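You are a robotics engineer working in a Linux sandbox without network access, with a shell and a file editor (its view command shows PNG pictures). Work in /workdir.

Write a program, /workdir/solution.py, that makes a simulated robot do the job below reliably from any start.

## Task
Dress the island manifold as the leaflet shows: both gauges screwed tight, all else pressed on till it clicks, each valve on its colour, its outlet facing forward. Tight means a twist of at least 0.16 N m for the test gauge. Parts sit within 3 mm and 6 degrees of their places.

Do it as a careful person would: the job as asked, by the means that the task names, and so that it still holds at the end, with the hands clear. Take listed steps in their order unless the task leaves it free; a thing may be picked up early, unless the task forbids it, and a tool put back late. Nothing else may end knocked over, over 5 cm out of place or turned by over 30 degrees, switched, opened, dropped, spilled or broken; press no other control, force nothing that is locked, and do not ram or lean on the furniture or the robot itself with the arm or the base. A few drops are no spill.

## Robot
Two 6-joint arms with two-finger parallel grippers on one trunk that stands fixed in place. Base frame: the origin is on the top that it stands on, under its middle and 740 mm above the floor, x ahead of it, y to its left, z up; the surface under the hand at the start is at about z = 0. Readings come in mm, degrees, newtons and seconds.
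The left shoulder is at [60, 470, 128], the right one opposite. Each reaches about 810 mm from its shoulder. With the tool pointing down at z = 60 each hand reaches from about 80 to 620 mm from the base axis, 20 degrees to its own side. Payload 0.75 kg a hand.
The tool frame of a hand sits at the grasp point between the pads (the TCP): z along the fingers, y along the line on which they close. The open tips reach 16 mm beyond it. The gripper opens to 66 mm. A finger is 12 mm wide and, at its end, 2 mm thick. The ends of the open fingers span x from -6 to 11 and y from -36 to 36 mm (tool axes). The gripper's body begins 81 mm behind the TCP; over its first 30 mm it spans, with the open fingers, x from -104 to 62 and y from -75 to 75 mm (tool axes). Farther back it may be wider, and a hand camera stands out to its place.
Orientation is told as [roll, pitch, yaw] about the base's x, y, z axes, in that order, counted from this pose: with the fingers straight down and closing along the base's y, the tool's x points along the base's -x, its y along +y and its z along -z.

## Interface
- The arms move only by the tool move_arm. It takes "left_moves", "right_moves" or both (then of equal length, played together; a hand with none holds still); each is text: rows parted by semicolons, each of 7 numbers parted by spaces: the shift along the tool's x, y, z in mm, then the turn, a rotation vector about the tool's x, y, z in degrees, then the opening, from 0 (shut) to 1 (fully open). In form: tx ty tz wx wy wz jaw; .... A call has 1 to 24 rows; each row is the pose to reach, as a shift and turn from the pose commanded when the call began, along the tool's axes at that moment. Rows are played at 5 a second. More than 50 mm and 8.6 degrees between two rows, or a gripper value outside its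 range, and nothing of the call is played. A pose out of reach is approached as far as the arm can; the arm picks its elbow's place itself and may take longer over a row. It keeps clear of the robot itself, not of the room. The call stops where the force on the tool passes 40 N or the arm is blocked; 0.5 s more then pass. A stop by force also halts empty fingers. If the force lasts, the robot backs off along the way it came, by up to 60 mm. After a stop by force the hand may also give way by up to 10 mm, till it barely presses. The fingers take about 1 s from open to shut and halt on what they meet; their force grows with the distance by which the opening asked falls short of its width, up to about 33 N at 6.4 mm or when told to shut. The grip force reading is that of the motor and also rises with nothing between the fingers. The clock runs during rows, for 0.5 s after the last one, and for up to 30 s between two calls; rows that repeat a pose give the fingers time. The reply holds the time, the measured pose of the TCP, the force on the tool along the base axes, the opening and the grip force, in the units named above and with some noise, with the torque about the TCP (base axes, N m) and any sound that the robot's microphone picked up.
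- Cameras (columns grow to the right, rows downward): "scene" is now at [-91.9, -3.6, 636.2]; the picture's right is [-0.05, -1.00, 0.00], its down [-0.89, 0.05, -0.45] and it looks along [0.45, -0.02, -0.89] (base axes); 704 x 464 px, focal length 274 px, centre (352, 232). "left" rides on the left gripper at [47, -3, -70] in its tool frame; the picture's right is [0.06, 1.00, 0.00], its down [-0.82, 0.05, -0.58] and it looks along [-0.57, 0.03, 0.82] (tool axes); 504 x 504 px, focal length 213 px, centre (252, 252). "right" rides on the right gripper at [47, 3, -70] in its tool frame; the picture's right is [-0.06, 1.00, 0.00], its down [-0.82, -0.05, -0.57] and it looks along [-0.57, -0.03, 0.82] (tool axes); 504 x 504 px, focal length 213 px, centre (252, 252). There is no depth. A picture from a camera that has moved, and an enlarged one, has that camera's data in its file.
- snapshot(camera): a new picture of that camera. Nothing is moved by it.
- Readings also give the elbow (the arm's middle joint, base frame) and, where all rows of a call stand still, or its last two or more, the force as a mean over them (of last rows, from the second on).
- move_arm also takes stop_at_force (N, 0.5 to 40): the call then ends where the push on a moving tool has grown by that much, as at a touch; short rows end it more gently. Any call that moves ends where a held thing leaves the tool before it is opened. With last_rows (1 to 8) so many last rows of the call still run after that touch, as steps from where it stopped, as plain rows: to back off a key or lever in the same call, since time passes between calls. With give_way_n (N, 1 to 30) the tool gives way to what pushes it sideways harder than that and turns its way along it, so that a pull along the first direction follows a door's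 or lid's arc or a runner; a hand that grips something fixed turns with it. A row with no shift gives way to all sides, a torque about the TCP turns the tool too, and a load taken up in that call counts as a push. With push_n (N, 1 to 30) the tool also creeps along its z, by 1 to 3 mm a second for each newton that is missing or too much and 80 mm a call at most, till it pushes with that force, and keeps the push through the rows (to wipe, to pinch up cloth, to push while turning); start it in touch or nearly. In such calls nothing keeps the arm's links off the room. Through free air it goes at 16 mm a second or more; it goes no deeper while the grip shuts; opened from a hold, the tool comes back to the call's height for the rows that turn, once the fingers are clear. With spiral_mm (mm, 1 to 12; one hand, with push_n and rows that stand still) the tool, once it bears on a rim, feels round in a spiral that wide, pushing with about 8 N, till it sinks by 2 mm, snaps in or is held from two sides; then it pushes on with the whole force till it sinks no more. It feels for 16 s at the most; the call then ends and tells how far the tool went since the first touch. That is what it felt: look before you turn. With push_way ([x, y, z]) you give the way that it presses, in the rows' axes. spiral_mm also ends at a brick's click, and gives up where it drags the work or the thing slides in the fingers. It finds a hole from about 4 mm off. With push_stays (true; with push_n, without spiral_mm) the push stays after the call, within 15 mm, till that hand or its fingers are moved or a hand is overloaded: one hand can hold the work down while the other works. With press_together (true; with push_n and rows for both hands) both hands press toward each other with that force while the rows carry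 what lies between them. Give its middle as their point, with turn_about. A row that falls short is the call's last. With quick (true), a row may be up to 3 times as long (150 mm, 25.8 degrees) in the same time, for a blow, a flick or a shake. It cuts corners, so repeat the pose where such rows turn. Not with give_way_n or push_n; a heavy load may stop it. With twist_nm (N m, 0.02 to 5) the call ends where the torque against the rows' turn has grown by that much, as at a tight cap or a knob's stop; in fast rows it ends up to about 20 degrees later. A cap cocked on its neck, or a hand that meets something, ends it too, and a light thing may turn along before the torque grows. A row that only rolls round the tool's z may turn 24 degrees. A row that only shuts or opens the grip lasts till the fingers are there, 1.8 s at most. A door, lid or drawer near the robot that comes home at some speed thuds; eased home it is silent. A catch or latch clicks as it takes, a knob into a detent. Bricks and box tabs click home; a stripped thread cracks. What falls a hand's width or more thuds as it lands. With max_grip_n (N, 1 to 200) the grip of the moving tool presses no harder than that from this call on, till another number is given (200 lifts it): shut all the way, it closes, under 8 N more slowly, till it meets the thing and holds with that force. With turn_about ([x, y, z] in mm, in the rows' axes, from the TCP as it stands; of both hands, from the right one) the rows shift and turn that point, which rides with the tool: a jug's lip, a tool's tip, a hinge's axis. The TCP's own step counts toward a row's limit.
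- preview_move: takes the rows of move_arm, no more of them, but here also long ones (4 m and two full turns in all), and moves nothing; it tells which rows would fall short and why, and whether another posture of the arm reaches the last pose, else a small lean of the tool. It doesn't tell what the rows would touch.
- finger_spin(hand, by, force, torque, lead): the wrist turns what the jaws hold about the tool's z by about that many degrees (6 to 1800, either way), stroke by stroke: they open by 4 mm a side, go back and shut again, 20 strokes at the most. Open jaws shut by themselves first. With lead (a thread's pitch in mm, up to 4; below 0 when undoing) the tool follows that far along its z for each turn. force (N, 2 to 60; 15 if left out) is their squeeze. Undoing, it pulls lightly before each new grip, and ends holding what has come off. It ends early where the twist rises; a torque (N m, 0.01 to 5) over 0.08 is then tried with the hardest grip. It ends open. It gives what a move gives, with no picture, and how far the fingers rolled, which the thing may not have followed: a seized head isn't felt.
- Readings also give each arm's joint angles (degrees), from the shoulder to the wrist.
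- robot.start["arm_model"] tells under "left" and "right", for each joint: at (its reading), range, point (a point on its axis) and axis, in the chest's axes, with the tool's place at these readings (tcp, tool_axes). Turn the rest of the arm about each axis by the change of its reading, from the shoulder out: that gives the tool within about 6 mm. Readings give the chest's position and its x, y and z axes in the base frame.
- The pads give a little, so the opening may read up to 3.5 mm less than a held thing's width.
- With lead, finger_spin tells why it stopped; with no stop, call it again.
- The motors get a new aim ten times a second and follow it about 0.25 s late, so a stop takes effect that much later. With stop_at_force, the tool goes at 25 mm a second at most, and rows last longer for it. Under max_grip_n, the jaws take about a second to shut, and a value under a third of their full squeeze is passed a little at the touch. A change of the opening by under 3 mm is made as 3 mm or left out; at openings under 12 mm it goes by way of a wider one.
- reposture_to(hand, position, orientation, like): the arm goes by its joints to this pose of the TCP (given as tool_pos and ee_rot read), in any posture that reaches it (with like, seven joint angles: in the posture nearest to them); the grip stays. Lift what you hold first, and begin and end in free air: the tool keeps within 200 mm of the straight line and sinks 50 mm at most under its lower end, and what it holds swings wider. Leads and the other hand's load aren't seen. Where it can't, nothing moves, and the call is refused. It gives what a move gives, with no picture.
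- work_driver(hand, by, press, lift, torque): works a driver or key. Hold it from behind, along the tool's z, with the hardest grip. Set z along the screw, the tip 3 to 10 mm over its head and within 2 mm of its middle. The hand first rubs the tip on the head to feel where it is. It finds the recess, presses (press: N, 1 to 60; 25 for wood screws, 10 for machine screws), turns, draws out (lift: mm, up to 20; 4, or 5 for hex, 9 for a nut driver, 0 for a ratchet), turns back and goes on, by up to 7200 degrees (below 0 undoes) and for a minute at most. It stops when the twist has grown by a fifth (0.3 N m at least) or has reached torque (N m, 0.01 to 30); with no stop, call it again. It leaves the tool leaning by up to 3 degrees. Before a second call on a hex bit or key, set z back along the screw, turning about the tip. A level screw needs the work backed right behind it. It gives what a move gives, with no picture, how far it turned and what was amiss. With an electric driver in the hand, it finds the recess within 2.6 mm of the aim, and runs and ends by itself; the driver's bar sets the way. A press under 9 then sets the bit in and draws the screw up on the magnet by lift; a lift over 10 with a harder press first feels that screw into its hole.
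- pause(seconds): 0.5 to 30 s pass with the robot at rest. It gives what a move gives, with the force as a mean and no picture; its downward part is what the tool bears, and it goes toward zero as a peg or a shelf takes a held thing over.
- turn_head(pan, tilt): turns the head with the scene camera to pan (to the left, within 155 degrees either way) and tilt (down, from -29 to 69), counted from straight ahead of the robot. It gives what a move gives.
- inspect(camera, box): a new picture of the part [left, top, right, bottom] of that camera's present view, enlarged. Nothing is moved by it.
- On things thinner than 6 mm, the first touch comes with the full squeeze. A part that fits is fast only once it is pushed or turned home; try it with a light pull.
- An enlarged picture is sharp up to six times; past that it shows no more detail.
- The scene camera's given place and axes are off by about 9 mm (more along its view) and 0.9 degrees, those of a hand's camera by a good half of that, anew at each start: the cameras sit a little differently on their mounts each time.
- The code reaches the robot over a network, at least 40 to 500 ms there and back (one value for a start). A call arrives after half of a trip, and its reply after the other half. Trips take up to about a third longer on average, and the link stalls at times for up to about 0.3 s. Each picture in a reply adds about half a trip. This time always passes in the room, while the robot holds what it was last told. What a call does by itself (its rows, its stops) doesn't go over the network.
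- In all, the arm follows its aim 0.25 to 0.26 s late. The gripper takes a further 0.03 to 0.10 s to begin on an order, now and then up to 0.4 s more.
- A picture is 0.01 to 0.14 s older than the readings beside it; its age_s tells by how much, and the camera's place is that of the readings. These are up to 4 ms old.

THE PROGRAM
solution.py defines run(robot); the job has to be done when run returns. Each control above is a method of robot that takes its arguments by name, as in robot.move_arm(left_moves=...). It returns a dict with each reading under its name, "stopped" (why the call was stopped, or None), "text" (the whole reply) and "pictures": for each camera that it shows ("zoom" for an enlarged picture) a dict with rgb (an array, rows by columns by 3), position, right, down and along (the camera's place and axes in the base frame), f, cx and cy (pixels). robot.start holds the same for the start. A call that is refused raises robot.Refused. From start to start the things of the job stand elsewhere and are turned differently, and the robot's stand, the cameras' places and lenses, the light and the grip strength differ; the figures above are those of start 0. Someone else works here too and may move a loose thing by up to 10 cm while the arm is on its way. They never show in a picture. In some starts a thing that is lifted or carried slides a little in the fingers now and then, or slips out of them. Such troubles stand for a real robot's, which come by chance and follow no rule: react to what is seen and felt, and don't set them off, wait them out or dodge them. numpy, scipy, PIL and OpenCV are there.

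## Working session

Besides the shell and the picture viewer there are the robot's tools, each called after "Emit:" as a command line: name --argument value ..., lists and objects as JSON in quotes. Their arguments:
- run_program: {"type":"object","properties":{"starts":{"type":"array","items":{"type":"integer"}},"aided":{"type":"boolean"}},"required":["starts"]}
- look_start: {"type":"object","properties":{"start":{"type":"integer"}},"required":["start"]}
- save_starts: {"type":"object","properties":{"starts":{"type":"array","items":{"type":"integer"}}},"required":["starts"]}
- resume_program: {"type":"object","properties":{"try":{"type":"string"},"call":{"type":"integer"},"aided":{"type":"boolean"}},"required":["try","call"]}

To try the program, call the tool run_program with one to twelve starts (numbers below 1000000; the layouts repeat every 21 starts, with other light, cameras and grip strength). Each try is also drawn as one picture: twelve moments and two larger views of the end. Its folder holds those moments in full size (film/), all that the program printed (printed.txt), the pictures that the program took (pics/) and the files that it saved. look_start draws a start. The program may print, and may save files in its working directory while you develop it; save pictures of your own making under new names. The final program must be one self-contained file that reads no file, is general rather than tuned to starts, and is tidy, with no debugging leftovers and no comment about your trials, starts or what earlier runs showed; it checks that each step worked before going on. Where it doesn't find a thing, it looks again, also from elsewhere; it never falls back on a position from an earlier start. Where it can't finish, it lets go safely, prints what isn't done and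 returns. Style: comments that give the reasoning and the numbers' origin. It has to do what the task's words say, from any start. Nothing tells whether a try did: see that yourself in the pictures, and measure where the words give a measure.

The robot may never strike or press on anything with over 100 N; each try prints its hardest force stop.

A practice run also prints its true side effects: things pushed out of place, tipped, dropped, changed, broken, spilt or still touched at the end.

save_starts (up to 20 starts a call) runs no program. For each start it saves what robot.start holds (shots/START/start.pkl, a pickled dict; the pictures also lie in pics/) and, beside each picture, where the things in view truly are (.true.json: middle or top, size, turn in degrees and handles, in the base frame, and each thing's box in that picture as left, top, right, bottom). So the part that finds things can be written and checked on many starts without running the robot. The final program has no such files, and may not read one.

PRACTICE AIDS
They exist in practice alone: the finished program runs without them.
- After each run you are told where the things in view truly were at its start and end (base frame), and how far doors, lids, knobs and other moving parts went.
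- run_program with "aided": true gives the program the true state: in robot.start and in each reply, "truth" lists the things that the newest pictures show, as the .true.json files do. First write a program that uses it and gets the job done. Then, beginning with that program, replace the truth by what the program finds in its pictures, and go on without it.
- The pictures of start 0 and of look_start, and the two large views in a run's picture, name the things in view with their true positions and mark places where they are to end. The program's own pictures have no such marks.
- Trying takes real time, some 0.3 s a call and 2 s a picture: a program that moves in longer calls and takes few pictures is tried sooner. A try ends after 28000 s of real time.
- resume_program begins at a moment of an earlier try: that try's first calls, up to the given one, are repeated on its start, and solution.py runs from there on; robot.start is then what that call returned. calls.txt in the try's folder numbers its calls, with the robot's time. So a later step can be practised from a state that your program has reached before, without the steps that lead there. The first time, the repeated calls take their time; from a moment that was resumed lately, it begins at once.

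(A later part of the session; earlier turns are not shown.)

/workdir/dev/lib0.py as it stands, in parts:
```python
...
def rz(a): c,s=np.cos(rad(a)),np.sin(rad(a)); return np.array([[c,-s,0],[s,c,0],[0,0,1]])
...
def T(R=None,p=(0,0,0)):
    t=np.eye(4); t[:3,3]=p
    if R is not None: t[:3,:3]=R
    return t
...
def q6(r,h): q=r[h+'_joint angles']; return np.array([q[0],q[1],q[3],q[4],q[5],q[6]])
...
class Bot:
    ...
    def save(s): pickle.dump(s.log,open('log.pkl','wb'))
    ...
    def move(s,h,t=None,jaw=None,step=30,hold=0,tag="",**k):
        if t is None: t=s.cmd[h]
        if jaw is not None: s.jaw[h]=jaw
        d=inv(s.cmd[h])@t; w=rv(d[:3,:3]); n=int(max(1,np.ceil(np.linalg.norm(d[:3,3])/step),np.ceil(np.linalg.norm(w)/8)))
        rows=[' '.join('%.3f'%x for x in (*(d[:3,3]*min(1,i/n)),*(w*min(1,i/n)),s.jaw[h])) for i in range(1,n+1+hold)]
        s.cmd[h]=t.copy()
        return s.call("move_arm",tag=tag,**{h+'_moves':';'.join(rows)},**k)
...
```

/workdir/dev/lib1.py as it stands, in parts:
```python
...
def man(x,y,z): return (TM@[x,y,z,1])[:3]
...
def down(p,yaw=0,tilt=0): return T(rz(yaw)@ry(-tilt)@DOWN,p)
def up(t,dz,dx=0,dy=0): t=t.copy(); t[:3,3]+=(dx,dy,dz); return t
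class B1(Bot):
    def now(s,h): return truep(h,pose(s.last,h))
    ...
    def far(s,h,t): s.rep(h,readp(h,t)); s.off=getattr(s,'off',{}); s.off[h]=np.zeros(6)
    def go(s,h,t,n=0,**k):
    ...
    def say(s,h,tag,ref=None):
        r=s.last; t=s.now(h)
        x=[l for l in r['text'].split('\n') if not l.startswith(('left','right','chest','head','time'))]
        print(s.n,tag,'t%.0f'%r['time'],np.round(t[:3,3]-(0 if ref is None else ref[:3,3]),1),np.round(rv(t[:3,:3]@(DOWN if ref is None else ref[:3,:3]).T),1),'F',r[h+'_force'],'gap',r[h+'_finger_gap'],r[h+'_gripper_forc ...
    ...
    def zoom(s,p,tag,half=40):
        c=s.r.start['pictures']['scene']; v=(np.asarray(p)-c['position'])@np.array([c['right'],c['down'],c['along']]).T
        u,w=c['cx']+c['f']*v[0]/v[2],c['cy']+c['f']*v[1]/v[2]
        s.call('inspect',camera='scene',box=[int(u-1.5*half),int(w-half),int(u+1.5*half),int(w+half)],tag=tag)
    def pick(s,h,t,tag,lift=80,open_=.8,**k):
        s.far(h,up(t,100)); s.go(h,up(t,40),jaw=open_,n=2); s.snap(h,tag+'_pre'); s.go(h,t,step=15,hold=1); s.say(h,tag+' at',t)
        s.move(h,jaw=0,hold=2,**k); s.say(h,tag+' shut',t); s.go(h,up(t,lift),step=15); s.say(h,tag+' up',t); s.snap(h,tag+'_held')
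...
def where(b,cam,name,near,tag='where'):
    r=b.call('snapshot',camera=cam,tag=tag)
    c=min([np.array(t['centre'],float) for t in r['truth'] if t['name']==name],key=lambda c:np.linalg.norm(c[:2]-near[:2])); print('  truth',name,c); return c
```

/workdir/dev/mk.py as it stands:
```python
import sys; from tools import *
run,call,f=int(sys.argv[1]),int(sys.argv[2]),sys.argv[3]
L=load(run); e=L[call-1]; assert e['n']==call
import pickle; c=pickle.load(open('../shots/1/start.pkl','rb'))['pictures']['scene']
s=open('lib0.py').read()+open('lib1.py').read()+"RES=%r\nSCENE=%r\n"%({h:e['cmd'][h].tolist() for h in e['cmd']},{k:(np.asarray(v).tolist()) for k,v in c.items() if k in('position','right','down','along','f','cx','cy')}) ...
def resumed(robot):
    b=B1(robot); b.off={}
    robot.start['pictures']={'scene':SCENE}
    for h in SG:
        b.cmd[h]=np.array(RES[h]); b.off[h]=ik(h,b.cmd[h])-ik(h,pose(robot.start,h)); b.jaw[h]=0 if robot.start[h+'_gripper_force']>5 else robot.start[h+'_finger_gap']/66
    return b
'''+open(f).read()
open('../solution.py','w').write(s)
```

Emit:
resume_program --try "012_start1" --call 95 --aided true

```text
start 1: the program ran to its end; ended at 244 s after 82 calls; force stops 0; side effects: none; picture: runs/015_start1/film.png
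truly, at the start (base frame, mm): red banded valve middle [492.0, 306.0, 12.0], turned 138.0 degrees; red handwheel middle [308.0, -407.0, 10.0], turned 106.0 degrees; yellow banded valve middle [109.0, 72.0, 12.0], turned -152.0 degrees; red handwheel middle [202.0, -132.0, 10.0], turned -115.0 degrees; blue banded valve middle [211.0, 272.0, 12.0], turned -1.0 degrees; blue handwheel middle [390.0, -431.0, 10.0], turned 19.0 degrees; green banded valve middle [484.0, 417.0, 12.0], turned 165.0 degrees; blue handwheel middle [133.0, -150.0, 10.0], turned 148.0 degrees; white banded valve middle [198.0, 149.0, 12.0], turned 0.0 degrees; blue handwheel middle [369.0, -250.0, 10.0], turned -172.0 degrees; test gauge middle [163.0, -358.0, 25.0], turned -107.0 degrees; water hammer arrester middle [465.0, 231.0, 12.0], turned -36.0 degrees; red supply pipe middle [376.0, 363.0, 61.0], turned -104.0 degrees; test gauge middle [454.0, -252.0, 25.0], turned -157.0 degrees; water hammer arrester middle [361.0, -346.0, 13.0], turned 178.0 degrees; blue supply pipe middle [362.0, 308.0, 61.0], turned -104.0 degrees
truly, at the end (base frame, mm): red banded valve middle [492.0, 306.0, 12.0], turned 138.0 degrees; red handwheel middle [308.0, -407.0, 10.0], turned 106.0 degrees; yellow banded valve middle [109.0, 72.0, 12.0], turned -152.0 degrees; red handwheel middle [202.0, -132.0, 10.0], turned -115.0 degrees; blue banded valve middle [271.0, -25.0, 98.0], turned -91.0 degrees; blue handwheel middle [390.0, -431.0, 10.0], turned 19.0 degrees; green banded valve middle [484.0, 417.0, 12.0], turned 165.0 degrees; blue handwheel middle [133.0, -150.0, 10.0], turned 148.0 degrees; white banded valve middle [198.0, 149.0, 12.0], turned 0.0 degrees; blue handwheel middle [278.0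, -25.0, 128.0], turned 158.0 degrees; test gauge middle [163.0, -358.0, 25.0], turned -107.0 degrees; water hammer arrester middle [465.0, 231.0, 12.0], turned -36.0 degrees; red supply pipe middle [376.0, 363.0, 61.0], turned -104.0 degrees; test gauge middle [318.0, 53.0, 43.0], turned -39.0 degrees; water hammer arrester middle [361.0, -346.0, 13.0], turned 178.0 degrees; blue supply pipe middle [362.0, 308.0, 61.0], turned -104.0 degrees
, -6.2] gap 32.5 33.2 []
38 over t194 [1.4 0.3 7.4] [-0.   0.1 -0.3] F [-1.9, -3.6, 0.8] gap 32.5 33.5 []
  truth blue handwheel [282. -25. 144.]
44 over t200 [-0.7 -0.1  7.2] [-0.   0.  -0.1] F [2.2, 2.4, 5.1] gap 32.5 33.3 []
  truth blue handwheel [275. -24. 146.]
47 in t202 [0.1 0.3 1.4] [-0.  -0.1 -0.1] F [1.2, 2.6, 4.4] gap 32.5 32.6 []
48 in t204 [0.2 0.7 0.6] [ 0.2 -0.2 -0.1] F [4.7, 9.3, 12.6] gap 32.5 32.9 []
49 in t205 [0.2 0.9 0.6] [ 0.5 -0.4 -0.1] F [2.7, 5.8, 15.1] gap 32.5 33.4 []
50 in t206 [0.3 0.8 0.7] [ 1.  -0.6 -0. ] F [1.9, 5.6, 18.1] gap 32.5 33.2 []
  truth blue handwheel [276. -23. 140.]
52 wheel F5 t209 [ 0.2  0.8 -0. ] [ 0.5 -0.3  0. ] F [-3.5, -7.0, 3.9] gap 32.5 32.9 []
53 wheel F10 t210 [ 0.2  0.8 -0.1] [ 0.2 -0.2  0.2] F [1.8, 4.3, 13.7] gap 32.5 32.8 []
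54 wheel F15 t212 [  1.8  -1.1 -10.5] [-1.   0.5 -0. ] F [5.4, 9.9, 9.8] gap 32.5 32.6 []
55 wheel F20 t214 [ 2.2 -0.8 -1.4] [-0.2  0.1 -0. ] F [3.8, 6.1, 21.5] gap 32.5 33.2 ['heard: snap']
56 relax F0 t216 [ 2.2 -0.8  0.1] [-0.2  0.1 -0. ] F [0.9, 1.0, 6.7] gap 32.5 33.1 []
  truth blue handwheel [278. -25. 128.]
0 0 every row is in reach
45 0 right hand would fall short: row 13, 14, 15, 16, 17, 18 (row 13: the arm would meet the robot's body; short by 6.0 mm and 0.0 degrees; no clear posture reaches 
-45 0 right hand would fall short: row 14, 15, 16, 17, 18 (row 14: the arm would meet the robot's body; short by 12.0 mm and 0.0 degrees; no clear posture reaches the
90 0 right hand would fall short: row 13, 14, 15, 16, 17, 18 (row 13: the arm would meet the robot's body; short by 10.0 mm and 0.0 degrees; no clear posture reaches
135 0 right hand would fall short: row 14, 15, 16, 17, 18 (row 14: the arm would meet the robot's body; short by 11.0 mm and 0.0 degrees; no clear posture reaches the
180 0 right hand would fall short: row 18 (row 18: the arm would meet the robot's body; short by 9.0 mm and 0.0 degrees; no clear posture reaches the last pose from h
0 -15 every row is in reach
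0 15 right hand would fall short: row 15, 16, 17, 18 (row 15: the arm would meet the robot's body; short by 4.0 mm and 0.0 degrees; no clear posture reaches the last
0 30 right hand would fall short: row 13, 14, 15, 16, 17, 18 (row 13: the arm would meet the robot's body; short by 9.0 mm and 0.0 degrees; no clear posture reaches 
170 -20 right hand would fall short: row 10, 11, 12, 13, 14, 15, 16, 17, 18 (row 10: the arm would meet the robot's body; short by 6.0 mm and 0.0 degrees; no clear post
```

```bash
cd /workdir/dev; cut -c1-250 ../runs/015_start1/printed.txt
```

```text
7 in t155 [ 0.5  1.3 -6.8] [ 0.3 -0.1  0.3] F [0.2, 1.9, 8.1] gap 21.0 33.2 []
8 in t156 [  0.2   1.4 -11.5] [ 0.7 -0.3  0.3] F [1.1, 2.8, 16.2] gap 21.0 33.3 []
  truth blue banded valve [272. -24. 106.]
10 valve F10 t158 [-0.1  0.2 -1.2] [-0.   0.1  0.3] F [-5.2, -9.0, 4.0] gap 20.8 32.7 []
11 valve F15 t160 [-0.1  0.2 -0.5] [-0.   0.1  0.3] F [-0.9, -0.9, 13.4] gap 20.8 34.1 []
12 valve F20 t161 [ 0.2  0.3 -1.7] [-0.   0.1  0.4] F [0.7, 3.0, 18.1] gap 20.8 33.4 []
13 valve F25 t163 [-0.1  0.1 -4.9] [-0.2  0.2  0.3] F [1.8, 5.2, 16.4] gap 20.2 33.1 []
14 valve F30 t165 [-1.8  0.3 -4. ] [-0.5  0.3  0.5] F [1.1, 4.3, 23.9] gap 20.0 33.1 ['heard: snap']
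15 relax F0 t168 [-1.7  0.3 -0. ] [-0.5  0.3  0.5] F [0.7, -1.3, 6.0] gap 20.0 32.8 []
  truth blue banded valve [271. -25.  98.]
29 wheel at t182 [ 0.5 -0.6  1. ] [-0.2  0.2 -0.3] F [2.1, 1.6, 4.0] gap 53.0 0.1 []
30 wheel shut t184 [ 1.1 -1.4  0.6] [-0.3 -0.  -0.3] F [2.6, 2.9, 8.4] gap 32.5 33.4 []
31 wheel up t186 [-2.  -4.  67.8] [-1.4  1.4 -0.2] F [0.9, 0.2, -6.2] gap 32.5 33.2 []
38 over t194 [1.4 0.3 7.4] [-0.   0.1 -0.3] F [-1.9, -3.6, 0.8] gap 32.5 33.5 []
  truth blue handwheel [282. -25. 144.]
44 over t200 [-0.7 -0.1  7.2] [-0.   0.  -0.1] F [2.2, 2.4, 5.1] gap 32.5 33.3 []
  truth blue handwheel [275. -24. 146.]
47 in t202 [0.1 0.3 1.4] [-0.  -0.1 -0.1] F [1.2, 2.6, 4.4] gap 32.5 32.6 []
48 in t204 [0.2 0.7 0.6] [ 0.2 -0.2 -0.1] F [4.7, 9.3, 12.6] gap 32.5 32.9 []
49 in t205 [0.2 0.9 0.6] [ 0.5 -0.4 -0.1] F [2.7, 5.8, 15.1] gap 32.5 33.4 []
50 in t206 [0.3 0.8 0.7] [ 1.  -0.6 -0. ] F [1.9, 5.6, 18.1] gap 32.5 33.2 []
  truth blue handwheel [276. -23. 140.]
52 wheel F5 t209 [ 0.2  0.8 -0. ] [ 0.5 -0.3  0. ] F [-3.5, -7.0, 3.9] gap 32.5 32.9 []
53 wheel F10 t210 [ 0.2  0.8 -0.1] [ 0.2 -0.2  0.2] F [1.8, 4.3, 13.7] gap 32.5 32.8 []
54 wheel F15 t212 [  1.8  -1.1 -10.5] [-1.   0.5 -0. ] F [5.4, 9.9, 9.8] gap 32.5 32.6 []
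55 wheel F20 t214 [ 2.2 -0.8 -1.4] [-0.2  0.1 -0. ] F [3.8, 6.1, 21.5] gap 32.5 33.2 ['heard: snap']
56 relax F0 t216 [ 2.2 -0.8  0.1] [-0.2  0.1 -0. ] F [0.9, 1.0, 6.7] gap 32.5 33.1 []
  truth blue handwheel [278. -25. 128.]
0 0 every row is in reach
45 0 right hand would fall short: row 13, 14, 15, 16, 17, 18 (row 13: the arm would meet the robot's body; short by 6.0 mm and 0.0 degrees; no clear posture reaches 
-45 0 right hand would fall short: row 14, 15, 16, 17, 18 (row 14: the arm would meet the robot's body; short by 12.0 mm and 0.0 degrees; no clear posture reaches the
90 0 right hand would fall short: row 13, 14, 15, 16, 17, 18 (row 13: the arm would meet the robot's body; short by 10.0 mm and 0.0 degrees; no clear posture reaches
135 0 right hand would fall short: row 14, 15, 16, 17, 18 (row 14: the arm would meet the robot's body; short by 11.0 mm and 0.0 degrees; no clear posture reaches the
180 0 right hand would fall short: row 18 (row 18: the arm would meet the robot's body; short by 9.0 mm and 0.0 degrees; no clear posture reaches the last pose from h
0 -15 every row is in reach
0 15 right hand would fall short: row 15, 16, 17, 18 (row 15: the arm would meet the robot's body; short by 4.0 mm and 0.0 degrees; no clear posture reaches the last
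0 30 right hand would fall short: row 13, 14, 15, 16, 17, 18 (row 13: the arm would meet the robot's body; short by 9.0 mm and 0.0 degrees; no clear posture reaches 
170 -20 right hand would fall short: row 10, 11, 12, 13, 14, 15, 16, 17, 18 (row 10: the arm would meet the robot's body; short by 6.0 mm and 0.0 degrees; no clear post
```

```bash
cd /workdir/dev
cat > e11.py <<'E'
def run(robot):
    b=resumed(robot); h='left'
    try:
        b.far(h,down((170,0,160),-70)); c=where(b,h,'test gauge',np.array([170,-20]))+(-1.6,.9,0)
        b.pick(h,down((*c[:2],42),-70),'gauge2',open_=1); c=where(b,h,'test gauge',c)+(-1.6,.9,0); print(c-b.now(h)[:3,3])
        t=down(man(-42,90,78.8+42),-50); b.far(h,up(t,90)); b.go(h,up(t,8),n=2); b.say(h,'over',t)
        c=where(b,h,'test gauge',t[:3,3],'g_over')+(-1.6,.9,0); print(c-b.now(h)[:3,3]); t=up(t,b.now(h)[2,3]-c[2]+25+78.8-t[2,3],*(man(-42,90,0)-c+b.now(h)[:3,3]-t[:3,3])[:2])
        b.go(h,up(t,8),n=2); b.say(h,'over',t); where(b,h,'test gauge',t[:3,3],'g_over'); b.zoom(t[:3,3],'g_over')
        for z in (2,-1,-4,-7,-10):
            r=b.go(h,up(t,z),step=3,hold=1); b.say(h,'in',t)
            if r[h+'_force'][2]>9: break
        where(b,h,'test gauge',t[:3,3],'g_in'); b.zoom(t[:3,3],'g_in')
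        for k in range(5):
            r=b.call('finger_spin',hand=h,by=360,force=20,torque=.25,lead=1.5); b.say(h,'spin',t); print(r[h+'_wrist_torque']); r=b.call('snapshot',camera=h,tag='g_spin'); print([t for t in r['truth'] if 'gauge' in t['name']]);  b.zoom(t[:3,3],'g_spin')
    finally: b.save()
E
python mk.py 12 19 e11.py
```

```text
(no output)
```

Emit:
resume_program --try "012_start1" --call 19 --aided true

```text
start 1: the program ran to its end; ended at 384 s after 50 calls; force stops 0; side effects: none; picture: runs/016_start1/film.png
truly, at the start (base frame, mm): red banded valve middle [492.0, 306.0, 12.0], turned 138.0 degrees; red handwheel middle [308.0, -407.0, 10.0], turned 106.0 degrees; yellow banded valve middle [109.0, 72.0, 12.0], turned -152.0 degrees; red handwheel middle [202.0, -132.0, 10.0], turned -115.0 degrees; blue banded valve middle [211.0, 272.0, 12.0], turned -1.0 degrees; blue handwheel middle [390.0, -431.0, 10.0], turned 19.0 degrees; green banded valve middle [484.0, 417.0, 12.0], turned 165.0 degrees; blue handwheel middle [133.0, -150.0, 10.0], turned 148.0 degrees; white banded valve middle [198.0, 149.0, 12.0], turned 0.0 degrees; blue handwheel middle [369.0, -250.0, 10.0], turned -172.0 degrees; test gauge middle [163.0, -358.0, 25.0], turned -107.0 degrees; water hammer arrester middle [465.0, 231.0, 12.0], turned -36.0 degrees; red supply pipe middle [376.0, 363.0, 61.0], turned -104.0 degrees; test gauge middle [454.0, -252.0, 25.0], turned -157.0 degrees; water hammer arrester middle [361.0, -346.0, 13.0], turned 178.0 degrees; blue supply pipe middle [362.0, 308.0, 61.0], turned -104.0 degrees
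truly, at the end (base frame, mm): red handwheel middle [308.0, -407.0, 10.0], turned 106.0 degrees; yellow banded valve middle [109.0, 72.0, 12.0], turned -152.0 degrees; red handwheel middle [202.0, -132.0, 10.0], turned -115.0 degrees; blue banded valve middle [211.0, 272.0, 12.0], turned -1.0 degrees; blue handwheel middle [390.0, -431.0, 10.0], turned 19.0 degrees; blue handwheel middle [133.0, -150.0, 10.0], turned 148.0 degrees; white banded valve middle [198.0, 149.0, 12.0], turned 0.0 degrees; blue handwheel middle [369.0, -250.0, 10.0], turned -172.0 degrees; test gauge middle [163.0, -358.0, 25.0], turned -107.0 degrees; red supply pipe middle [376.0, 363.0, 61.0], turned -104.0 degrees; test gauge middle [278.0, 100.0, 92.0], turned 130.0 degrees; water hammer arrester middle [361.0, -346.0, 13.0], turned 178.0 degrees; blue supply pipe middle [362.0, 308.0, 61.0], turned -104.0 degrees; brass stop end middle [200.0, -452.0, 16.0], turned -82.0 degrees; drilled pipe block middle [369.0, 335.0, 18.0], turned -104.0 degrees; leaflet middle [604.0, 12.0, 133.0], turned -91.0 degrees
0.9, 4.0] gap 49.0 32.3 []
30 in t58 [ 0.3  1.1 -0.4] [-0. -0.  0.] F [-0.3, -0.4, 2.9] gap 49.0 32.6 []
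31 in t60 [ 0.3  0.4 -3.1] [-0.2  0.  -0. ] F [0.5, -0.7, 3.1] gap 49.0 32.7 []
32 in t61 [ 0.2  0.3 -6.7] [-0.2  0.  -0. ] F [0.5, -0.6, 2.7] gap 49.0 32.5 []
33 in t62 [-0.3  0.4 -7.8] [-0.2  0.  -0.2] F [2.2, -3.0, 10.7] gap 49.0 32.6 []
  truth test gauge [278. 100.  97.]
36 spin t129 [ -3.4   0.6 -11.1] [   0.4    1.3 -156.6] F [0.3, -0.9, 1.0] gap 65.5 0.0 ['fingers rolled: 327.0', 'strokes: 5']
[0.24, 0.08, -0.02]
[{'name': 'test gauge', 'centre': [163.0, -358.0, 25.0], 'size': [51.0, 51.0, 50.0], 'yaw': -107.0, 'tilt': 0, 'foot_top_z': [0.0, 50.0]}, {'name': 'test gauge', 'centre': [278.0, 100.0, 95.0], 'size': [51.0, 51.0, 50.0], 'yaw': -53.0, 'tilt': 0, 'foot_top_z': [70.0, 120.0]}]
39 spin t194 [ -2.   -0.8 -18.3] [ -0.4  -2.6 179.3] F [-1.0, 4.3, 1.2] gap 66.0 0.0 ['fingers rolled: 172.0', 'strokes: 4']
[-0.14, -0.2, -0.03]
[{'name': 'test gauge', 'centre': [163.0, -358.0, 25.0], 'size': [51.0, 51.0, 50.0], 'yaw': -107.0, 'tilt': 0, 'foot_top_z': [0.0, 50.0]}, {'name': 'test gauge', 'centre': [278.0, 100.0, 94.0], 'size': [51.0, 51.0, 50.0], 'yaw': 134.0, 'tilt': 0, 'foot_top_z': [69.0, 119.0]}]
42 spin t256 [ -2.2  -0.7 -26.9] [ -0.2  -4.2 176.2] F [-2.8, 6.3, 0.0] gap 66.0 0.0 ['fingers rolled: 135.0', 'strokes: 3']
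[-0.18, -0.18, -0.01]
[{'name': 'test gauge', 'centre': [163.0, -358.0, 25.0], 'size': [51.0, 51.0, 50.0], 'yaw': -107.0, 'tilt': 0, 'foot_top_z': [0.0, 50.0]}, {'name': 'test gauge', 'centre': [278.0, 100.0, 93.0], 'size': [51.0, 51.0, 50.0], 'yaw': 3.0, 'tilt': 0, 'foot_top_z': [68.0, 118.0]}]
45 spin t319 [ -3.6   0.2 -35.8] [   2.1    5.3 -162. ] F [0.9, -0.8, 1.7] gap 66.0 0.0 ['fingers rolled: 81.0', 'strokes: 3']
[0.29, 0.06, 0.01]
[{'name': 'test gauge', 'centre': [163.0, -358.0, 25.0], 'size': [51.0, 51.0, 50.0], 'yaw': -107.0, 'tilt': 0, 'foot_top_z': [0.0, 50.0]}, {'name': 'test gauge', 'centre': [278.0, 100.0, 93.0], 'size': [51.0, 51.0, 50.0], 'yaw': -78.0, 'tilt': 0, 'foot_top_z': [68.0, 118.0]}]
48 spin t383 [ -4.5  -0.3 -40.9] [   3.3    6.  -168.8] F [0.4, -0.6, 2.3] gap 66.0 0.1 ['fingers rolled: 140.0', 'strokes: 4']
[0.26, 0.06, -0.02]
[{'name': 'test gauge', 'centre': [163.0, -358.0, 25.0], 'size': [51.0, 51.0, 50.0], 'yaw': -107.0, 'tilt': 0, 'foot_top_z': [0.0, 50.0]}, {'name': 'test gauge', 'centre': [278.0, 100.0, 92.0], 'size': [51.0, 51.0, 50.0], 'yaw': 130.0, 'tilt': 0, 'foot_top_z': [67.0, 117.0]}]
```

```bash
cd /workdir/dev; cut -c1-300 ../runs/016_start1/printed.txt
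```

```text
  truth test gauge [178.  -9.  25.]
10 gauge2 at t37 [ 0.7 -0.7  0.4] [-0.  -0.  -0.2] F [-0.3, -1.3, 5.6] gap 66.0 0.1 []
11 gauge2 shut t39 [ 0.5 -0.5 -0.5] [ 0.  -0.2 -0.3] F [-0.7, 1.4, 5.6] gap 49.0 32.8 []
12 gauge2 up t41 [ 0.6  2.6 59.5] [ 2.2  0.3 -0.1] F [1.0, -3.1, -8.3] gap 49.0 32.6 []
  truth test gauge [179.  -5.  86.]
[  0.44607484   1.41771594 -15.5469186 ]
20 over t49 [1.1 1.1 7.5] [0.4 0.3 0.2] F [-1.1, 0.2, 2.3] gap 49.0 32.9 []
  truth test gauge [278. 102. 112.]
[ -1.04413383   0.95121729 -16.2502286 ]
26 over t54 [-0.2  0.7  7.2] [-0.  -0.   0.1] F [0.4, -1.3, 3.0] gap 49.0 33.2 []
  truth test gauge [278. 101. 111.]
29 in t57 [0.9 0.2 2.2] [-0.1 -0.1  0. ] F [0.2, -0.9, 4.0] gap 49.0 32.3 []
30 in t58 [ 0.3  1.1 -0.4] [-0. -0.  0.] F [-0.3, -0.4, 2.9] gap 49.0 32.6 []
31 in t60 [ 0.3  0.4 -3.1] [-0.2  0.  -0. ] F [0.5, -0.7, 3.1] gap 49.0 32.7 []
32 in t61 [ 0.2  0.3 -6.7] [-0.2  0.  -0. ] F [0.5, -0.6, 2.7] gap 49.0 32.5 []
33 in t62 [-0.3  0.4 -7.8] [-0.2  0.  -0.2] F [2.2, -3.0, 10.7] gap 49.0 32.6 []
  truth test gauge [278. 100.  97.]
36 spin t129 [ -3.4   0.6 -11.1] [   0.4    1.3 -156.6] F [0.3, -0.9, 1.0] gap 65.5 0.0 ['fingers rolled: 327.0', 'strokes: 5']
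[0.24, 0.08, -0.02]
[{'name': 'test gauge', 'centre': [163.0, -358.0, 25.0], 'size': [51.0, 51.0, 50.0], 'yaw': -107.0, 'tilt': 0, 'foot_top_z': [0.0, 50.0]}, {'name': 'test gauge', 'centre': [278.0, 100.0, 95.0], 'size': [51.0, 51.0, 50.0], 'yaw': -53.0, 'tilt': 0, 'foot_top_z': [70.0, 120.0]}]
39 spin t194 [ -2.   -0.8 -18.3] [ -0.4  -2.6 179.3] F [-1.0, 4.3, 1.2] gap 66.0 0.0 ['fingers rolled: 172.0', 'strokes: 4']
[-0.14, -0.2, -0.03]
[{'name': 'test gauge', 'centre': [163.0, -358.0, 25.0], 'size': [51.0, 51.0, 50.0], 'yaw': -107.0, 'tilt': 0, 'foot_top_z': [0.0, 50.0]}, {'name': 'test gauge', 'centre': [278.0, 100.0, 94.0], 'size': [51.0, 51.0, 50.0], 'yaw': 134.0, 'tilt': 0, 'foot_top_z': [69.0, 119.0]}]
42 spin t256 [ -2.2  -0.7 -26.9] [ -0.2  -4.2 176.2] F [-2.8, 6.3, 0.0] gap 66.0 0.0 ['fingers rolled: 135.0', 'strokes: 3']
[-0.18, -0.18, -0.01]
[{'name': 'test gauge', 'centre': [163.0, -358.0, 25.0], 'size': [51.0, 51.0, 50.0], 'yaw': -107.0, 'tilt': 0, 'foot_top_z': [0.0, 50.0]}, {'name': 'test gauge', 'centre': [278.0, 100.0, 93.0], 'size': [51.0, 51.0, 50.0], 'yaw': 3.0, 'tilt': 0, 'foot_top_z': [68.0, 118.0]}]
45 spin t319 [ -3.6   0.2 -35.8] [   2.1    5.3 -162. ] F [0.9, -0.8, 1.7] gap 66.0 0.0 ['fingers rolled: 81.0', 'strokes: 3']
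[0.29, 0.06, 0.01]
[{'name': 'test gauge', 'centre': [163.0, -358.0, 25.0], 'size': [51.0, 51.0, 50.0], 'yaw': -107.0, 'tilt': 0, 'foot_top_z': [0.0, 50.0]}, {'name': 'test gauge', 'centre': [278.0, 100.0, 93.0], 'size': [51.0, 51.0, 50.0], 'yaw': -78.0, 'tilt': 0, 'foot_top_z': [68.0, 118.0]}]
48 spin t383 [ -4.5  -0.3 -40.9] [   3.3    6.  -168.8] F [0.4, -0.6, 2.3] gap 66.0 0.1 ['fingers rolled: 140.0', 'strokes: 4']
[0.26, 0.06, -0.02]
[{'name': 'test gauge', 'centre': [163.0, -358.0, 25.0], 'size': [51.0, 51.0, 50.0], 'yaw': -107.0, 'tilt': 0, 'foot_top_z': [0.0, 50.0]}, {'name': 'test gauge', 'centre': [278.0, 100.0, 92.0], 'size': [51.0, 51.0, 50.0], 'yaw': 130.0, 'tilt': 0, 'foot_top_z': [67.0, 117.0]}]
```

```bash
cd /workdir/dev; head -3 ../runs/016_start1/calls.txt; sed -n '18,22p;50,56p' ../runs/016_start1/calls.txt
cat > e12.py <<'E'
def roll(b,h,a,dz=0,step=24,**k):
    n=int(np.ceil(abs(a)/step))
    r=b.call('move_arm',**{h+'_moves':';'.join('0 0 %f 0 0 %f %f'%(dz*i/n,a*i/n,b.jaw[h]) for i in range(1,n+1))},**k); b.cmd[h]=b.cmd[h]@T(rz(a),(0,0,dz)); return r
def run(robot):
    b=resumed(robot); h='left'; t=down(man(-42,90,72+42),-50)
    def rep(tag):
        r=b.last; s=b.call('snapshot',camera=h); g=[x for x in s['truth'] if 'gauge' in x['name'] and x['centre'][1]>0]
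        print(tag,'t%.0f'%r['time'],(b.now(h)[:3,3]-t[:3,3]).round(1),r[h+'_joint angles'][6],'F',r[h+'_force'],'T',r[h+'_wrist_torque'][2],r[h+'_finger_gap'],[(x['centre'],x['yaw']) for x in g],[l for l in r['text'].split('\n') if l.startswith(('stop','heard'))])
    try:
        b.move(h,up(b.cmd[h],3),jaw=.92,hold=1); rep('open')
        q=q6(b.last,h)[5]; roll(b,h,-(160-q)); rep('back')
        for k in range(3):
            b.move(h,jaw=0,hold=1); rep('shut')
            r=roll(b,h,300,1.5,twist_nm=.1); rep('turn')
            if r['stopped']: break
            b.move(h,jaw=.92,hold=1); roll(b,h,-300)
        for k in range(14):
            r=roll(b,h,8,step=4); rep('fine')
    finally: b.save()
E
python mk.py 16 33 e12.py
```

```text
1 1.6 s reposture_to
2 2.8 s move_arm
3 4.0 s move_arm
18 24.1 s move_arm
19 25.9 s reposture_to
20 27.9 s reposture_to
21 28.1 s snapshot
22 29.2 s reposture_to
50 59.5 s move_arm
51 60.9 s move_arm
52 62.3 s move_arm
53 62.5 s snapshot
54 62.9 s inspect
55 129.0 s finger_spin
56 129.2 s snapshot
```

Emit:
resume_program --try "016_start1" --call 52 --aided true

```text
start 1: the program ran to its end; ended at 125 s after 50 calls; force stops 0; side effects: none; picture: runs/017_start1/film.png
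truly, at the start (base frame, mm): red banded valve middle [492.0, 306.0, 12.0], turned 138.0 degrees; red handwheel middle [308.0, -407.0, 10.0], turned 106.0 degrees; yellow banded valve middle [109.0, 72.0, 12.0], turned -152.0 degrees; red handwheel middle [202.0, -132.0, 10.0], turned -115.0 degrees; blue banded valve middle [211.0, 272.0, 12.0], turned -1.0 degrees; blue handwheel middle [390.0, -431.0, 10.0], turned 19.0 degrees; green banded valve middle [484.0, 417.0, 12.0], turned 165.0 degrees; blue handwheel middle [133.0, -150.0, 10.0], turned 148.0 degrees; white banded valve middle [198.0, 149.0, 12.0], turned 0.0 degrees; blue handwheel middle [369.0, -250.0, 10.0], turned -172.0 degrees; test gauge middle [163.0, -358.0, 25.0], turned -107.0 degrees; water hammer arrester middle [465.0, 231.0, 12.0], turned -36.0 degrees; red supply pipe middle [376.0, 363.0, 61.0], turned -104.0 degrees; test gauge middle [454.0, -252.0, 25.0], turned -157.0 degrees; water hammer arrester middle [361.0, -346.0, 13.0], turned 178.0 degrees; blue supply pipe middle [362.0, 308.0, 61.0], turned -104.0 degrees
truly, at the end (base frame, mm): red banded valve middle [492.0, 306.0, 12.0], turned 138.0 degrees; red handwheel middle [308.0, -407.0, 10.0], turned 106.0 degrees; yellow banded valve middle [109.0, 72.0, 12.0], turned -152.0 degrees; red handwheel middle [202.0, -132.0, 10.0], turned -115.0 degrees; blue banded valve middle [211.0, 272.0, 12.0], turned -1.0 degrees; blue handwheel middle [390.0, -431.0, 10.0], turned 19.0 degrees; green banded valve middle [484.0, 417.0, 12.0], turned 165.0 degrees; blue handwheel middle [133.0, -150.0, 10.0], turned 148.0 degrees; white banded valve middle [198.0, 149.0, 12.0], turned 0.0 degrees; blue handwheel middle [369.0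, -250.0, 10.0], turned -172.0 degrees; test gauge middle [163.0, -358.0, 25.0], turned -107.0 degrees; water hammer arrester middle [465.0, 231.0, 12.0], turned -36.0 degrees; red supply pipe middle [376.0, 363.0, 61.0], turned -104.0 degrees; test gauge middle [278.0, 100.0, 92.0], turned 97.0 degrees; water hammer arrester middle [361.0, -346.0, 13.0], turned 178.0 degrees; blue supply pipe middle [362.0, 308.0, 61.0], turned -104.0 degrees
open t63 [ 1.5  0.2 -2.6] 8.6 F [-2.4, 4.6, 0.1] T 0.04 61.0 [([278.0, 100.0, 97.0], -88.0)] []
back t66 [ 1.7  0.5 -2.8] 159.5 F [-2.1, 3.3, 1.5] T -0.02 61.0 [([278.0, 100.0, 97.0], -88.0)] []
shut t68 [ 0.1 -0.1 -3.1] 159.6 F [-3.2, 5.0, 0.5] T -0.05 48.8 [([278.0, 100.0, 97.0], -88.0)] []
turn t74 [ 0.4  0.3 -4.4] -139.7 F [-3.0, 3.7, 1.4] T 0.02 48.8 [([278.0, 100.0, 95.0], -27.0)] []
shut t81 [-0.2 -0.3 -4.7] 159.6 F [-6.3, 8.6, 0.8] T -0.04 49.0 [([278.0, 100.0, 95.0], -26.0)] []
turn t86 [ 0.5  0.4 -6.4] -139.3 F [-2.4, 3.5, 0.1] T 0.03 49.0 [([278.0, 100.0, 94.0], 36.0)] []
shut t92 [ 0.1 -0.5 -7.2] 159.7 F [-4.2, 6.4, 0.5] T -0.02 49.2 [([278.0, 100.0, 94.0], 36.0)] []
turn t98 [ 0.9  0.1 -8.8] -139.3 F [0.0, -0.7, 0.3] T 0.01 49.2 [([278.0, 100.0, 92.0], 97.0)] []
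fine t104 [ 1.3  0.8 -8.9] 152.0 F [0.9, -0.3, 1.0] T 0.03 60.2 [([278.0, 100.0, 92.0], 97.0)] []
fine t106 [ 1.2  0.7 -8.9] 144.4 F [-0.3, 1.4, 0.2] T -0.01 60.2 [([278.0, 100.0, 92.0], 97.0)] []
fine t107 [ 1.4  0.8 -8.9] 136.0 F [-1.2, 2.0, -0.5] T 0.03 60.2 [([278.0, 100.0, 92.0], 97.0)] []
fine t109 [ 1.2  0.8 -8.9] 128.1 F [-0.5, -0.4, 1.5] T 0.08 60.2 [([278.0, 100.0, 92.0], 97.0)] []
fine t110 [ 1.4  0.9 -8.9] 120.1 F [0.3, -0.9, 1.5] T 0.01 60.2 [([278.0, 100.0, 92.0], 97.0)] []
fine t112 [ 1.4  0.9 -8.9] 112.1 F [-0.2, 1.6, 1.0] T 0.05 60.2 [([278.0, 100.0, 92.0], 97.0)] []
fine t114 [ 1.2  0.8 -8.9] 103.9 F [-2.0, 2.7, -1.0] T 0.01 60.2 [([278.0, 100.0, 92.0], 97.0)] []
fine t115 [ 1.3  0.7 -8.9] 96.3 F [-0.3, 0.0, 0.9] T 0.01 60.2 [([278.0, 100.0, 92.0], 97.0)] []
fine t116 [ 1.4  0.7 -8.9] 88.1 F [-1.1, 1.8, -0.5] T 0.07 60.2 [([278.0, 100.0, 92.0], 97.0)] []
fine t118 [ 1.3  0.6 -8.9] 80.2 F [-1.1, 2.1, 0.1] T 0.05 60.2 [([278.0, 100.0, 92.0], 97.0)] []
fine t120 [ 1.4  0.6 -8.9] 72.5 F [2.1, -3.4, 1.8] T 0.06 60.2 [([278.0, 100.0, 92.0], 97.0)] []
fine t121 [ 1.3  0.6 -9. ] 64.1 F [-0.9, 1.8, -0.5] T 0.01 60.2 [([278.0, 100.0, 92.0], 97.0)] []
fine t123 [ 1.3  0.3 -9. ] 56.0 F [2.6, -3.1, 1.4] T 0.0 60.2 [([278.0, 100.0, 92.0], 97.0)] []
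fine t124 [ 1.3  0.7 -9. ] 48.1 F [0.1, 0.3, -0.6] T 0.03 60.2 [([278.0, 100.0, 92.0], 97.0)] []
```

```bash
cd /workdir/dev; cut -c1-260 ../runs/017_start1/printed.txt | head -16
```

```text
open t63 [ 1.5  0.2 -2.6] 8.6 F [-2.4, 4.6, 0.1] T 0.04 61.0 [([278.0, 100.0, 97.0], -88.0)] []
back t66 [ 1.7  0.5 -2.8] 159.5 F [-2.1, 3.3, 1.5] T -0.02 61.0 [([278.0, 100.0, 97.0], -88.0)] []
shut t68 [ 0.1 -0.1 -3.1] 159.6 F [-3.2, 5.0, 0.5] T -0.05 48.8 [([278.0, 100.0, 97.0], -88.0)] []
turn t74 [ 0.4  0.3 -4.4] -139.7 F [-3.0, 3.7, 1.4] T 0.02 48.8 [([278.0, 100.0, 95.0], -27.0)] []
shut t81 [-0.2 -0.3 -4.7] 159.6 F [-6.3, 8.6, 0.8] T -0.04 49.0 [([278.0, 100.0, 95.0], -26.0)] []
turn t86 [ 0.5  0.4 -6.4] -139.3 F [-2.4, 3.5, 0.1] T 0.03 49.0 [([278.0, 100.0, 94.0], 36.0)] []
shut t92 [ 0.1 -0.5 -7.2] 159.7 F [-4.2, 6.4, 0.5] T -0.02 49.2 [([278.0, 100.0, 94.0], 36.0)] []
turn t98 [ 0.9  0.1 -8.8] -139.3 F [0.0, -0.7, 0.3] T 0.01 49.2 [([278.0, 100.0, 92.0], 97.0)] []
fine t104 [ 1.3  0.8 -8.9] 152.0 F [0.9, -0.3, 1.0] T 0.03 60.2 [([278.0, 100.0, 92.0], 97.0)] []
fine t106 [ 1.2  0.7 -8.9] 144.4 F [-0.3, 1.4, 0.2] T -0.01 60.2 [([278.0, 100.0, 92.0], 97.0)] []
fine t107 [ 1.4  0.8 -8.9] 136.0 F [-1.2, 2.0, -0.5] T 0.03 60.2 [([278.0, 100.0, 92.0], 97.0)] []
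fine t109 [ 1.2  0.8 -8.9] 128.1 F [-0.5, -0.4, 1.5] T 0.08 60.2 [([278.0, 100.0, 92.0], 97.0)] []
fine t110 [ 1.4  0.9 -8.9] 120.1 F [0.3, -0.9, 1.5] T 0.01 60.2 [([278.0, 100.0, 92.0], 97.0)] []
fine t112 [ 1.4  0.9 -8.9] 112.1 F [-0.2, 1.6, 1.0] T 0.05 60.2 [([278.0, 100.0, 92.0], 97.0)] []
fine t114 [ 1.2  0.8 -8.9] 103.9 F [-2.0, 2.7, -1.0] T 0.01 60.2 [([278.0, 100.0, 92.0], 97.0)] []
fine t115 [ 1.3  0.7 -8.9] 96.3 F [-0.3, 0.0, 0.9] T 0.01 60.2 [([278.0, 100.0, 92.0], 97.0)] []
```

```bash
cd /workdir/dev; sed -n '72,77p' ../runs/017_start1/calls.txt
python - <<'E'
s=open('e12.py').read()
a=s.index("        b.move(h,up(b.cmd[h],3)"); c=s.index("    finally")
s=s[:a]+'''        b.move(h,jaw=0,hold=1); rep('shut'); n=0
        for k in range(20):
            r=roll(b,h,15,step=5); rep('fine')
            n+=r[h+'_wrist_torque'][2]>.3
            if n>3: break
'''+s[c:]
open('e13.py','w').write(s)
E
python mk.py 17 22 e13.py
```

```text
72 98.4 s snapshot
73 99.8 s move_arm
74 103.2 s move_arm
75 104.3 s move_arm
76 104.6 s snapshot
77 105.8 s move_arm
```

Emit:
resume_program --try "017_start1" --call 74 --aided true

```text
start 1: the program ran to its end; ended at 131 s after 32 calls; force stops 0; side effects: mf gauge cold is still touched; picture: runs/018_start1/film.png
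truly, at the start (base frame, mm): red banded valve middle [492.0, 306.0, 12.0], turned 138.0 degrees; red handwheel middle [308.0, -407.0, 10.0], turned 106.0 degrees; yellow banded valve middle [109.0, 72.0, 12.0], turned -152.0 degrees; red handwheel middle [202.0, -132.0, 10.0], turned -115.0 degrees; blue banded valve middle [211.0, 272.0, 12.0], turned -1.0 degrees; blue handwheel middle [390.0, -431.0, 10.0], turned 19.0 degrees; green banded valve middle [484.0, 417.0, 12.0], turned 165.0 degrees; blue handwheel middle [133.0, -150.0, 10.0], turned 148.0 degrees; white banded valve middle [198.0, 149.0, 12.0], turned 0.0 degrees; blue handwheel middle [369.0, -250.0, 10.0], turned -172.0 degrees; test gauge middle [163.0, -358.0, 25.0], turned -107.0 degrees; water hammer arrester middle [465.0, 231.0, 12.0], turned -36.0 degrees; red supply pipe middle [376.0, 363.0, 61.0], turned -104.0 degrees; test gauge middle [454.0, -252.0, 25.0], turned -157.0 degrees; water hammer arrester middle [361.0, -346.0, 13.0], turned 178.0 degrees; blue supply pipe middle [362.0, 308.0, 61.0], turned -104.0 degrees
truly, at the end (base frame, mm): red handwheel middle [308.0, -407.0, 10.0], turned 106.0 degrees; yellow banded valve middle [109.0, 72.0, 12.0], turned -152.0 degrees; red handwheel middle [202.0, -132.0, 10.0], turned -115.0 degrees; blue banded valve middle [211.0, 272.0, 12.0], turned -1.0 degrees; blue handwheel middle [390.0, -431.0, 10.0], turned 19.0 degrees; green banded valve middle [484.0, 417.0, 12.0], turned 165.0 degrees; blue handwheel middle [133.0, -150.0, 10.0], turned 148.0 degrees; white banded valve middle [198.0, 149.0, 12.0], turned 0.0 degrees; blue handwheel middle [369.0, -250.0, 10.0], turned -172.0 degrees; test gauge middle [163.0,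 -358.0, 25.0], turned -107.0 degrees; water hammer arrester middle [465.0, 231.0, 12.0], turned -36.0 degrees; red supply pipe middle [376.0, 363.0, 61.0], turned -104.0 degrees; test gauge middle [278.0, 100.0, 91.0], turned -88.0 degrees; water hammer arrester middle [361.0, -346.0, 13.0], turned 178.0 degrees; blue supply pipe middle [362.0, 308.0, 61.0], turned -104.0 degrees; brass stop end middle [200.0, -452.0, 16.0], turned -82.0 degrees
shut t105 [-0.1  0.3 -8.8] 159.5 F [0.9, -1.8, 3.2] T -0.02 49.0 [([278.0, 100.0, 92.0], 97.0)] []
fine t107 [-0.1  0.2 -8.9] 145.3 F [-3.2, 3.0, -0.4] T 0.08 49.0 [([278.0, 100.0, 92.0], 82.0)] []
fine t108 [-0.2  0.2 -9.1] 130.2 F [-1.9, 2.9, -0.4] T 0.06 49.0 [([278.0, 100.0, 92.0], 67.0)] []
fine t110 [-0.2  0.2 -9.2] 115.2 F [-4.6, 6.3, 0.1] T 0.11 49.0 [([278.0, 100.0, 92.0], 52.0)] []
fine t112 [-0.3  0.2 -9.2] 100.2 F [-5.3, 5.9, 0.4] T 0.07 49.0 [([278.0, 100.0, 92.0], 37.0)] []
fine t114 [-0.3  0.2 -9.3] 85.4 F [-3.7, 3.2, 0.4] T 0.07 49.0 [([278.0, 100.0, 92.0], 22.0)] []
fine t115 [-0.4  0.4 -9.3] 70.6 F [-5.8, 8.2, 0.5] T 0.1 49.0 [([278.0, 100.0, 92.0], 7.0)] []
fine t117 [-0.7  0.7 -9.4] 55.6 F [-5.1, 7.5, -0.6] T 0.1 49.0 [([278.0, 100.0, 92.0], -8.0)] []
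fine t119 [-0.7  0.8 -9.5] 40.5 F [-5.2, 7.7, -0.1] T 0.1 49.0 [([278.0, 100.0, 91.0], -23.0)] []
fine t120 [-0.7  0.7 -9.6] 25.3 F [-1.3, 0.6, 1.7] T 0.05 49.0 [([278.0, 100.0, 91.0], -38.0)] []
fine t122 [-0.7  0.8 -9.7] 10.5 F [-2.5, 1.9, 0.4] T 0.09 49.0 [([278.0, 100.0, 91.0], -53.0)] []
fine t124 [-0.7  0.8 -9.7] -4.0 F [-1.8, 0.1, 2.8] T 0.19 49.0 [([278.0, 100.0, 91.0], -68.0)] []
fine t126 [-0.6  0.8 -9.8] -17.7 F [-3.2, 1.1, 0.3] T 0.37 49.0 [([278.0, 100.0, 91.0], -81.0)] []
fine t127 [-0.5  0.9 -9.8] -28.8 F [-5.2, 3.5, -0.1] T 1.03 49.5 [([278.0, 100.0, 91.0], -88.0)] []
fine t129 [-0.5  0.8 -9.7] -43.4 F [-3.7, -0.7, -0.5] T 1.02 48.8 [([278.0, 100.0, 91.0], -88.0)] []
fine t131 [ 0.   0.9 -9.5] -60.9 F [-5.0, 3.7, -0.1] T 0.75 49.2 [([278.0, 100.0, 91.0], -88.0)] []
```

```bash
cd /workdir/dev; cut -c1-260 ../runs/018_start1/printed.txt | head -9
```

```text
shut t105 [-0.1  0.3 -8.8] 159.5 F [0.9, -1.8, 3.2] T -0.02 49.0 [([278.0, 100.0, 92.0], 97.0)] []
fine t107 [-0.1  0.2 -8.9] 145.3 F [-3.2, 3.0, -0.4] T 0.08 49.0 [([278.0, 100.0, 92.0], 82.0)] []
fine t108 [-0.2  0.2 -9.1] 130.2 F [-1.9, 2.9, -0.4] T 0.06 49.0 [([278.0, 100.0, 92.0], 67.0)] []
fine t110 [-0.2  0.2 -9.2] 115.2 F [-4.6, 6.3, 0.1] T 0.11 49.0 [([278.0, 100.0, 92.0], 52.0)] []
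fine t112 [-0.3  0.2 -9.2] 100.2 F [-5.3, 5.9, 0.4] T 0.07 49.0 [([278.0, 100.0, 92.0], 37.0)] []
fine t114 [-0.3  0.2 -9.3] 85.4 F [-3.7, 3.2, 0.4] T 0.07 49.0 [([278.0, 100.0, 92.0], 22.0)] []
fine t115 [-0.4  0.4 -9.3] 70.6 F [-5.8, 8.2, 0.5] T 0.1 49.0 [([278.0, 100.0, 92.0], 7.0)] []
fine t117 [-0.7  0.7 -9.4] 55.6 F [-5.1, 7.5, -0.6] T 0.1 49.0 [([278.0, 100.0, 92.0], -8.0)] []
fine t119 [-0.7  0.8 -9.5] 40.5 F [-5.2, 7.7, -0.1] T 0.1 49.0 [([278.0, 100.0, 91.0], -23.0)] []
```

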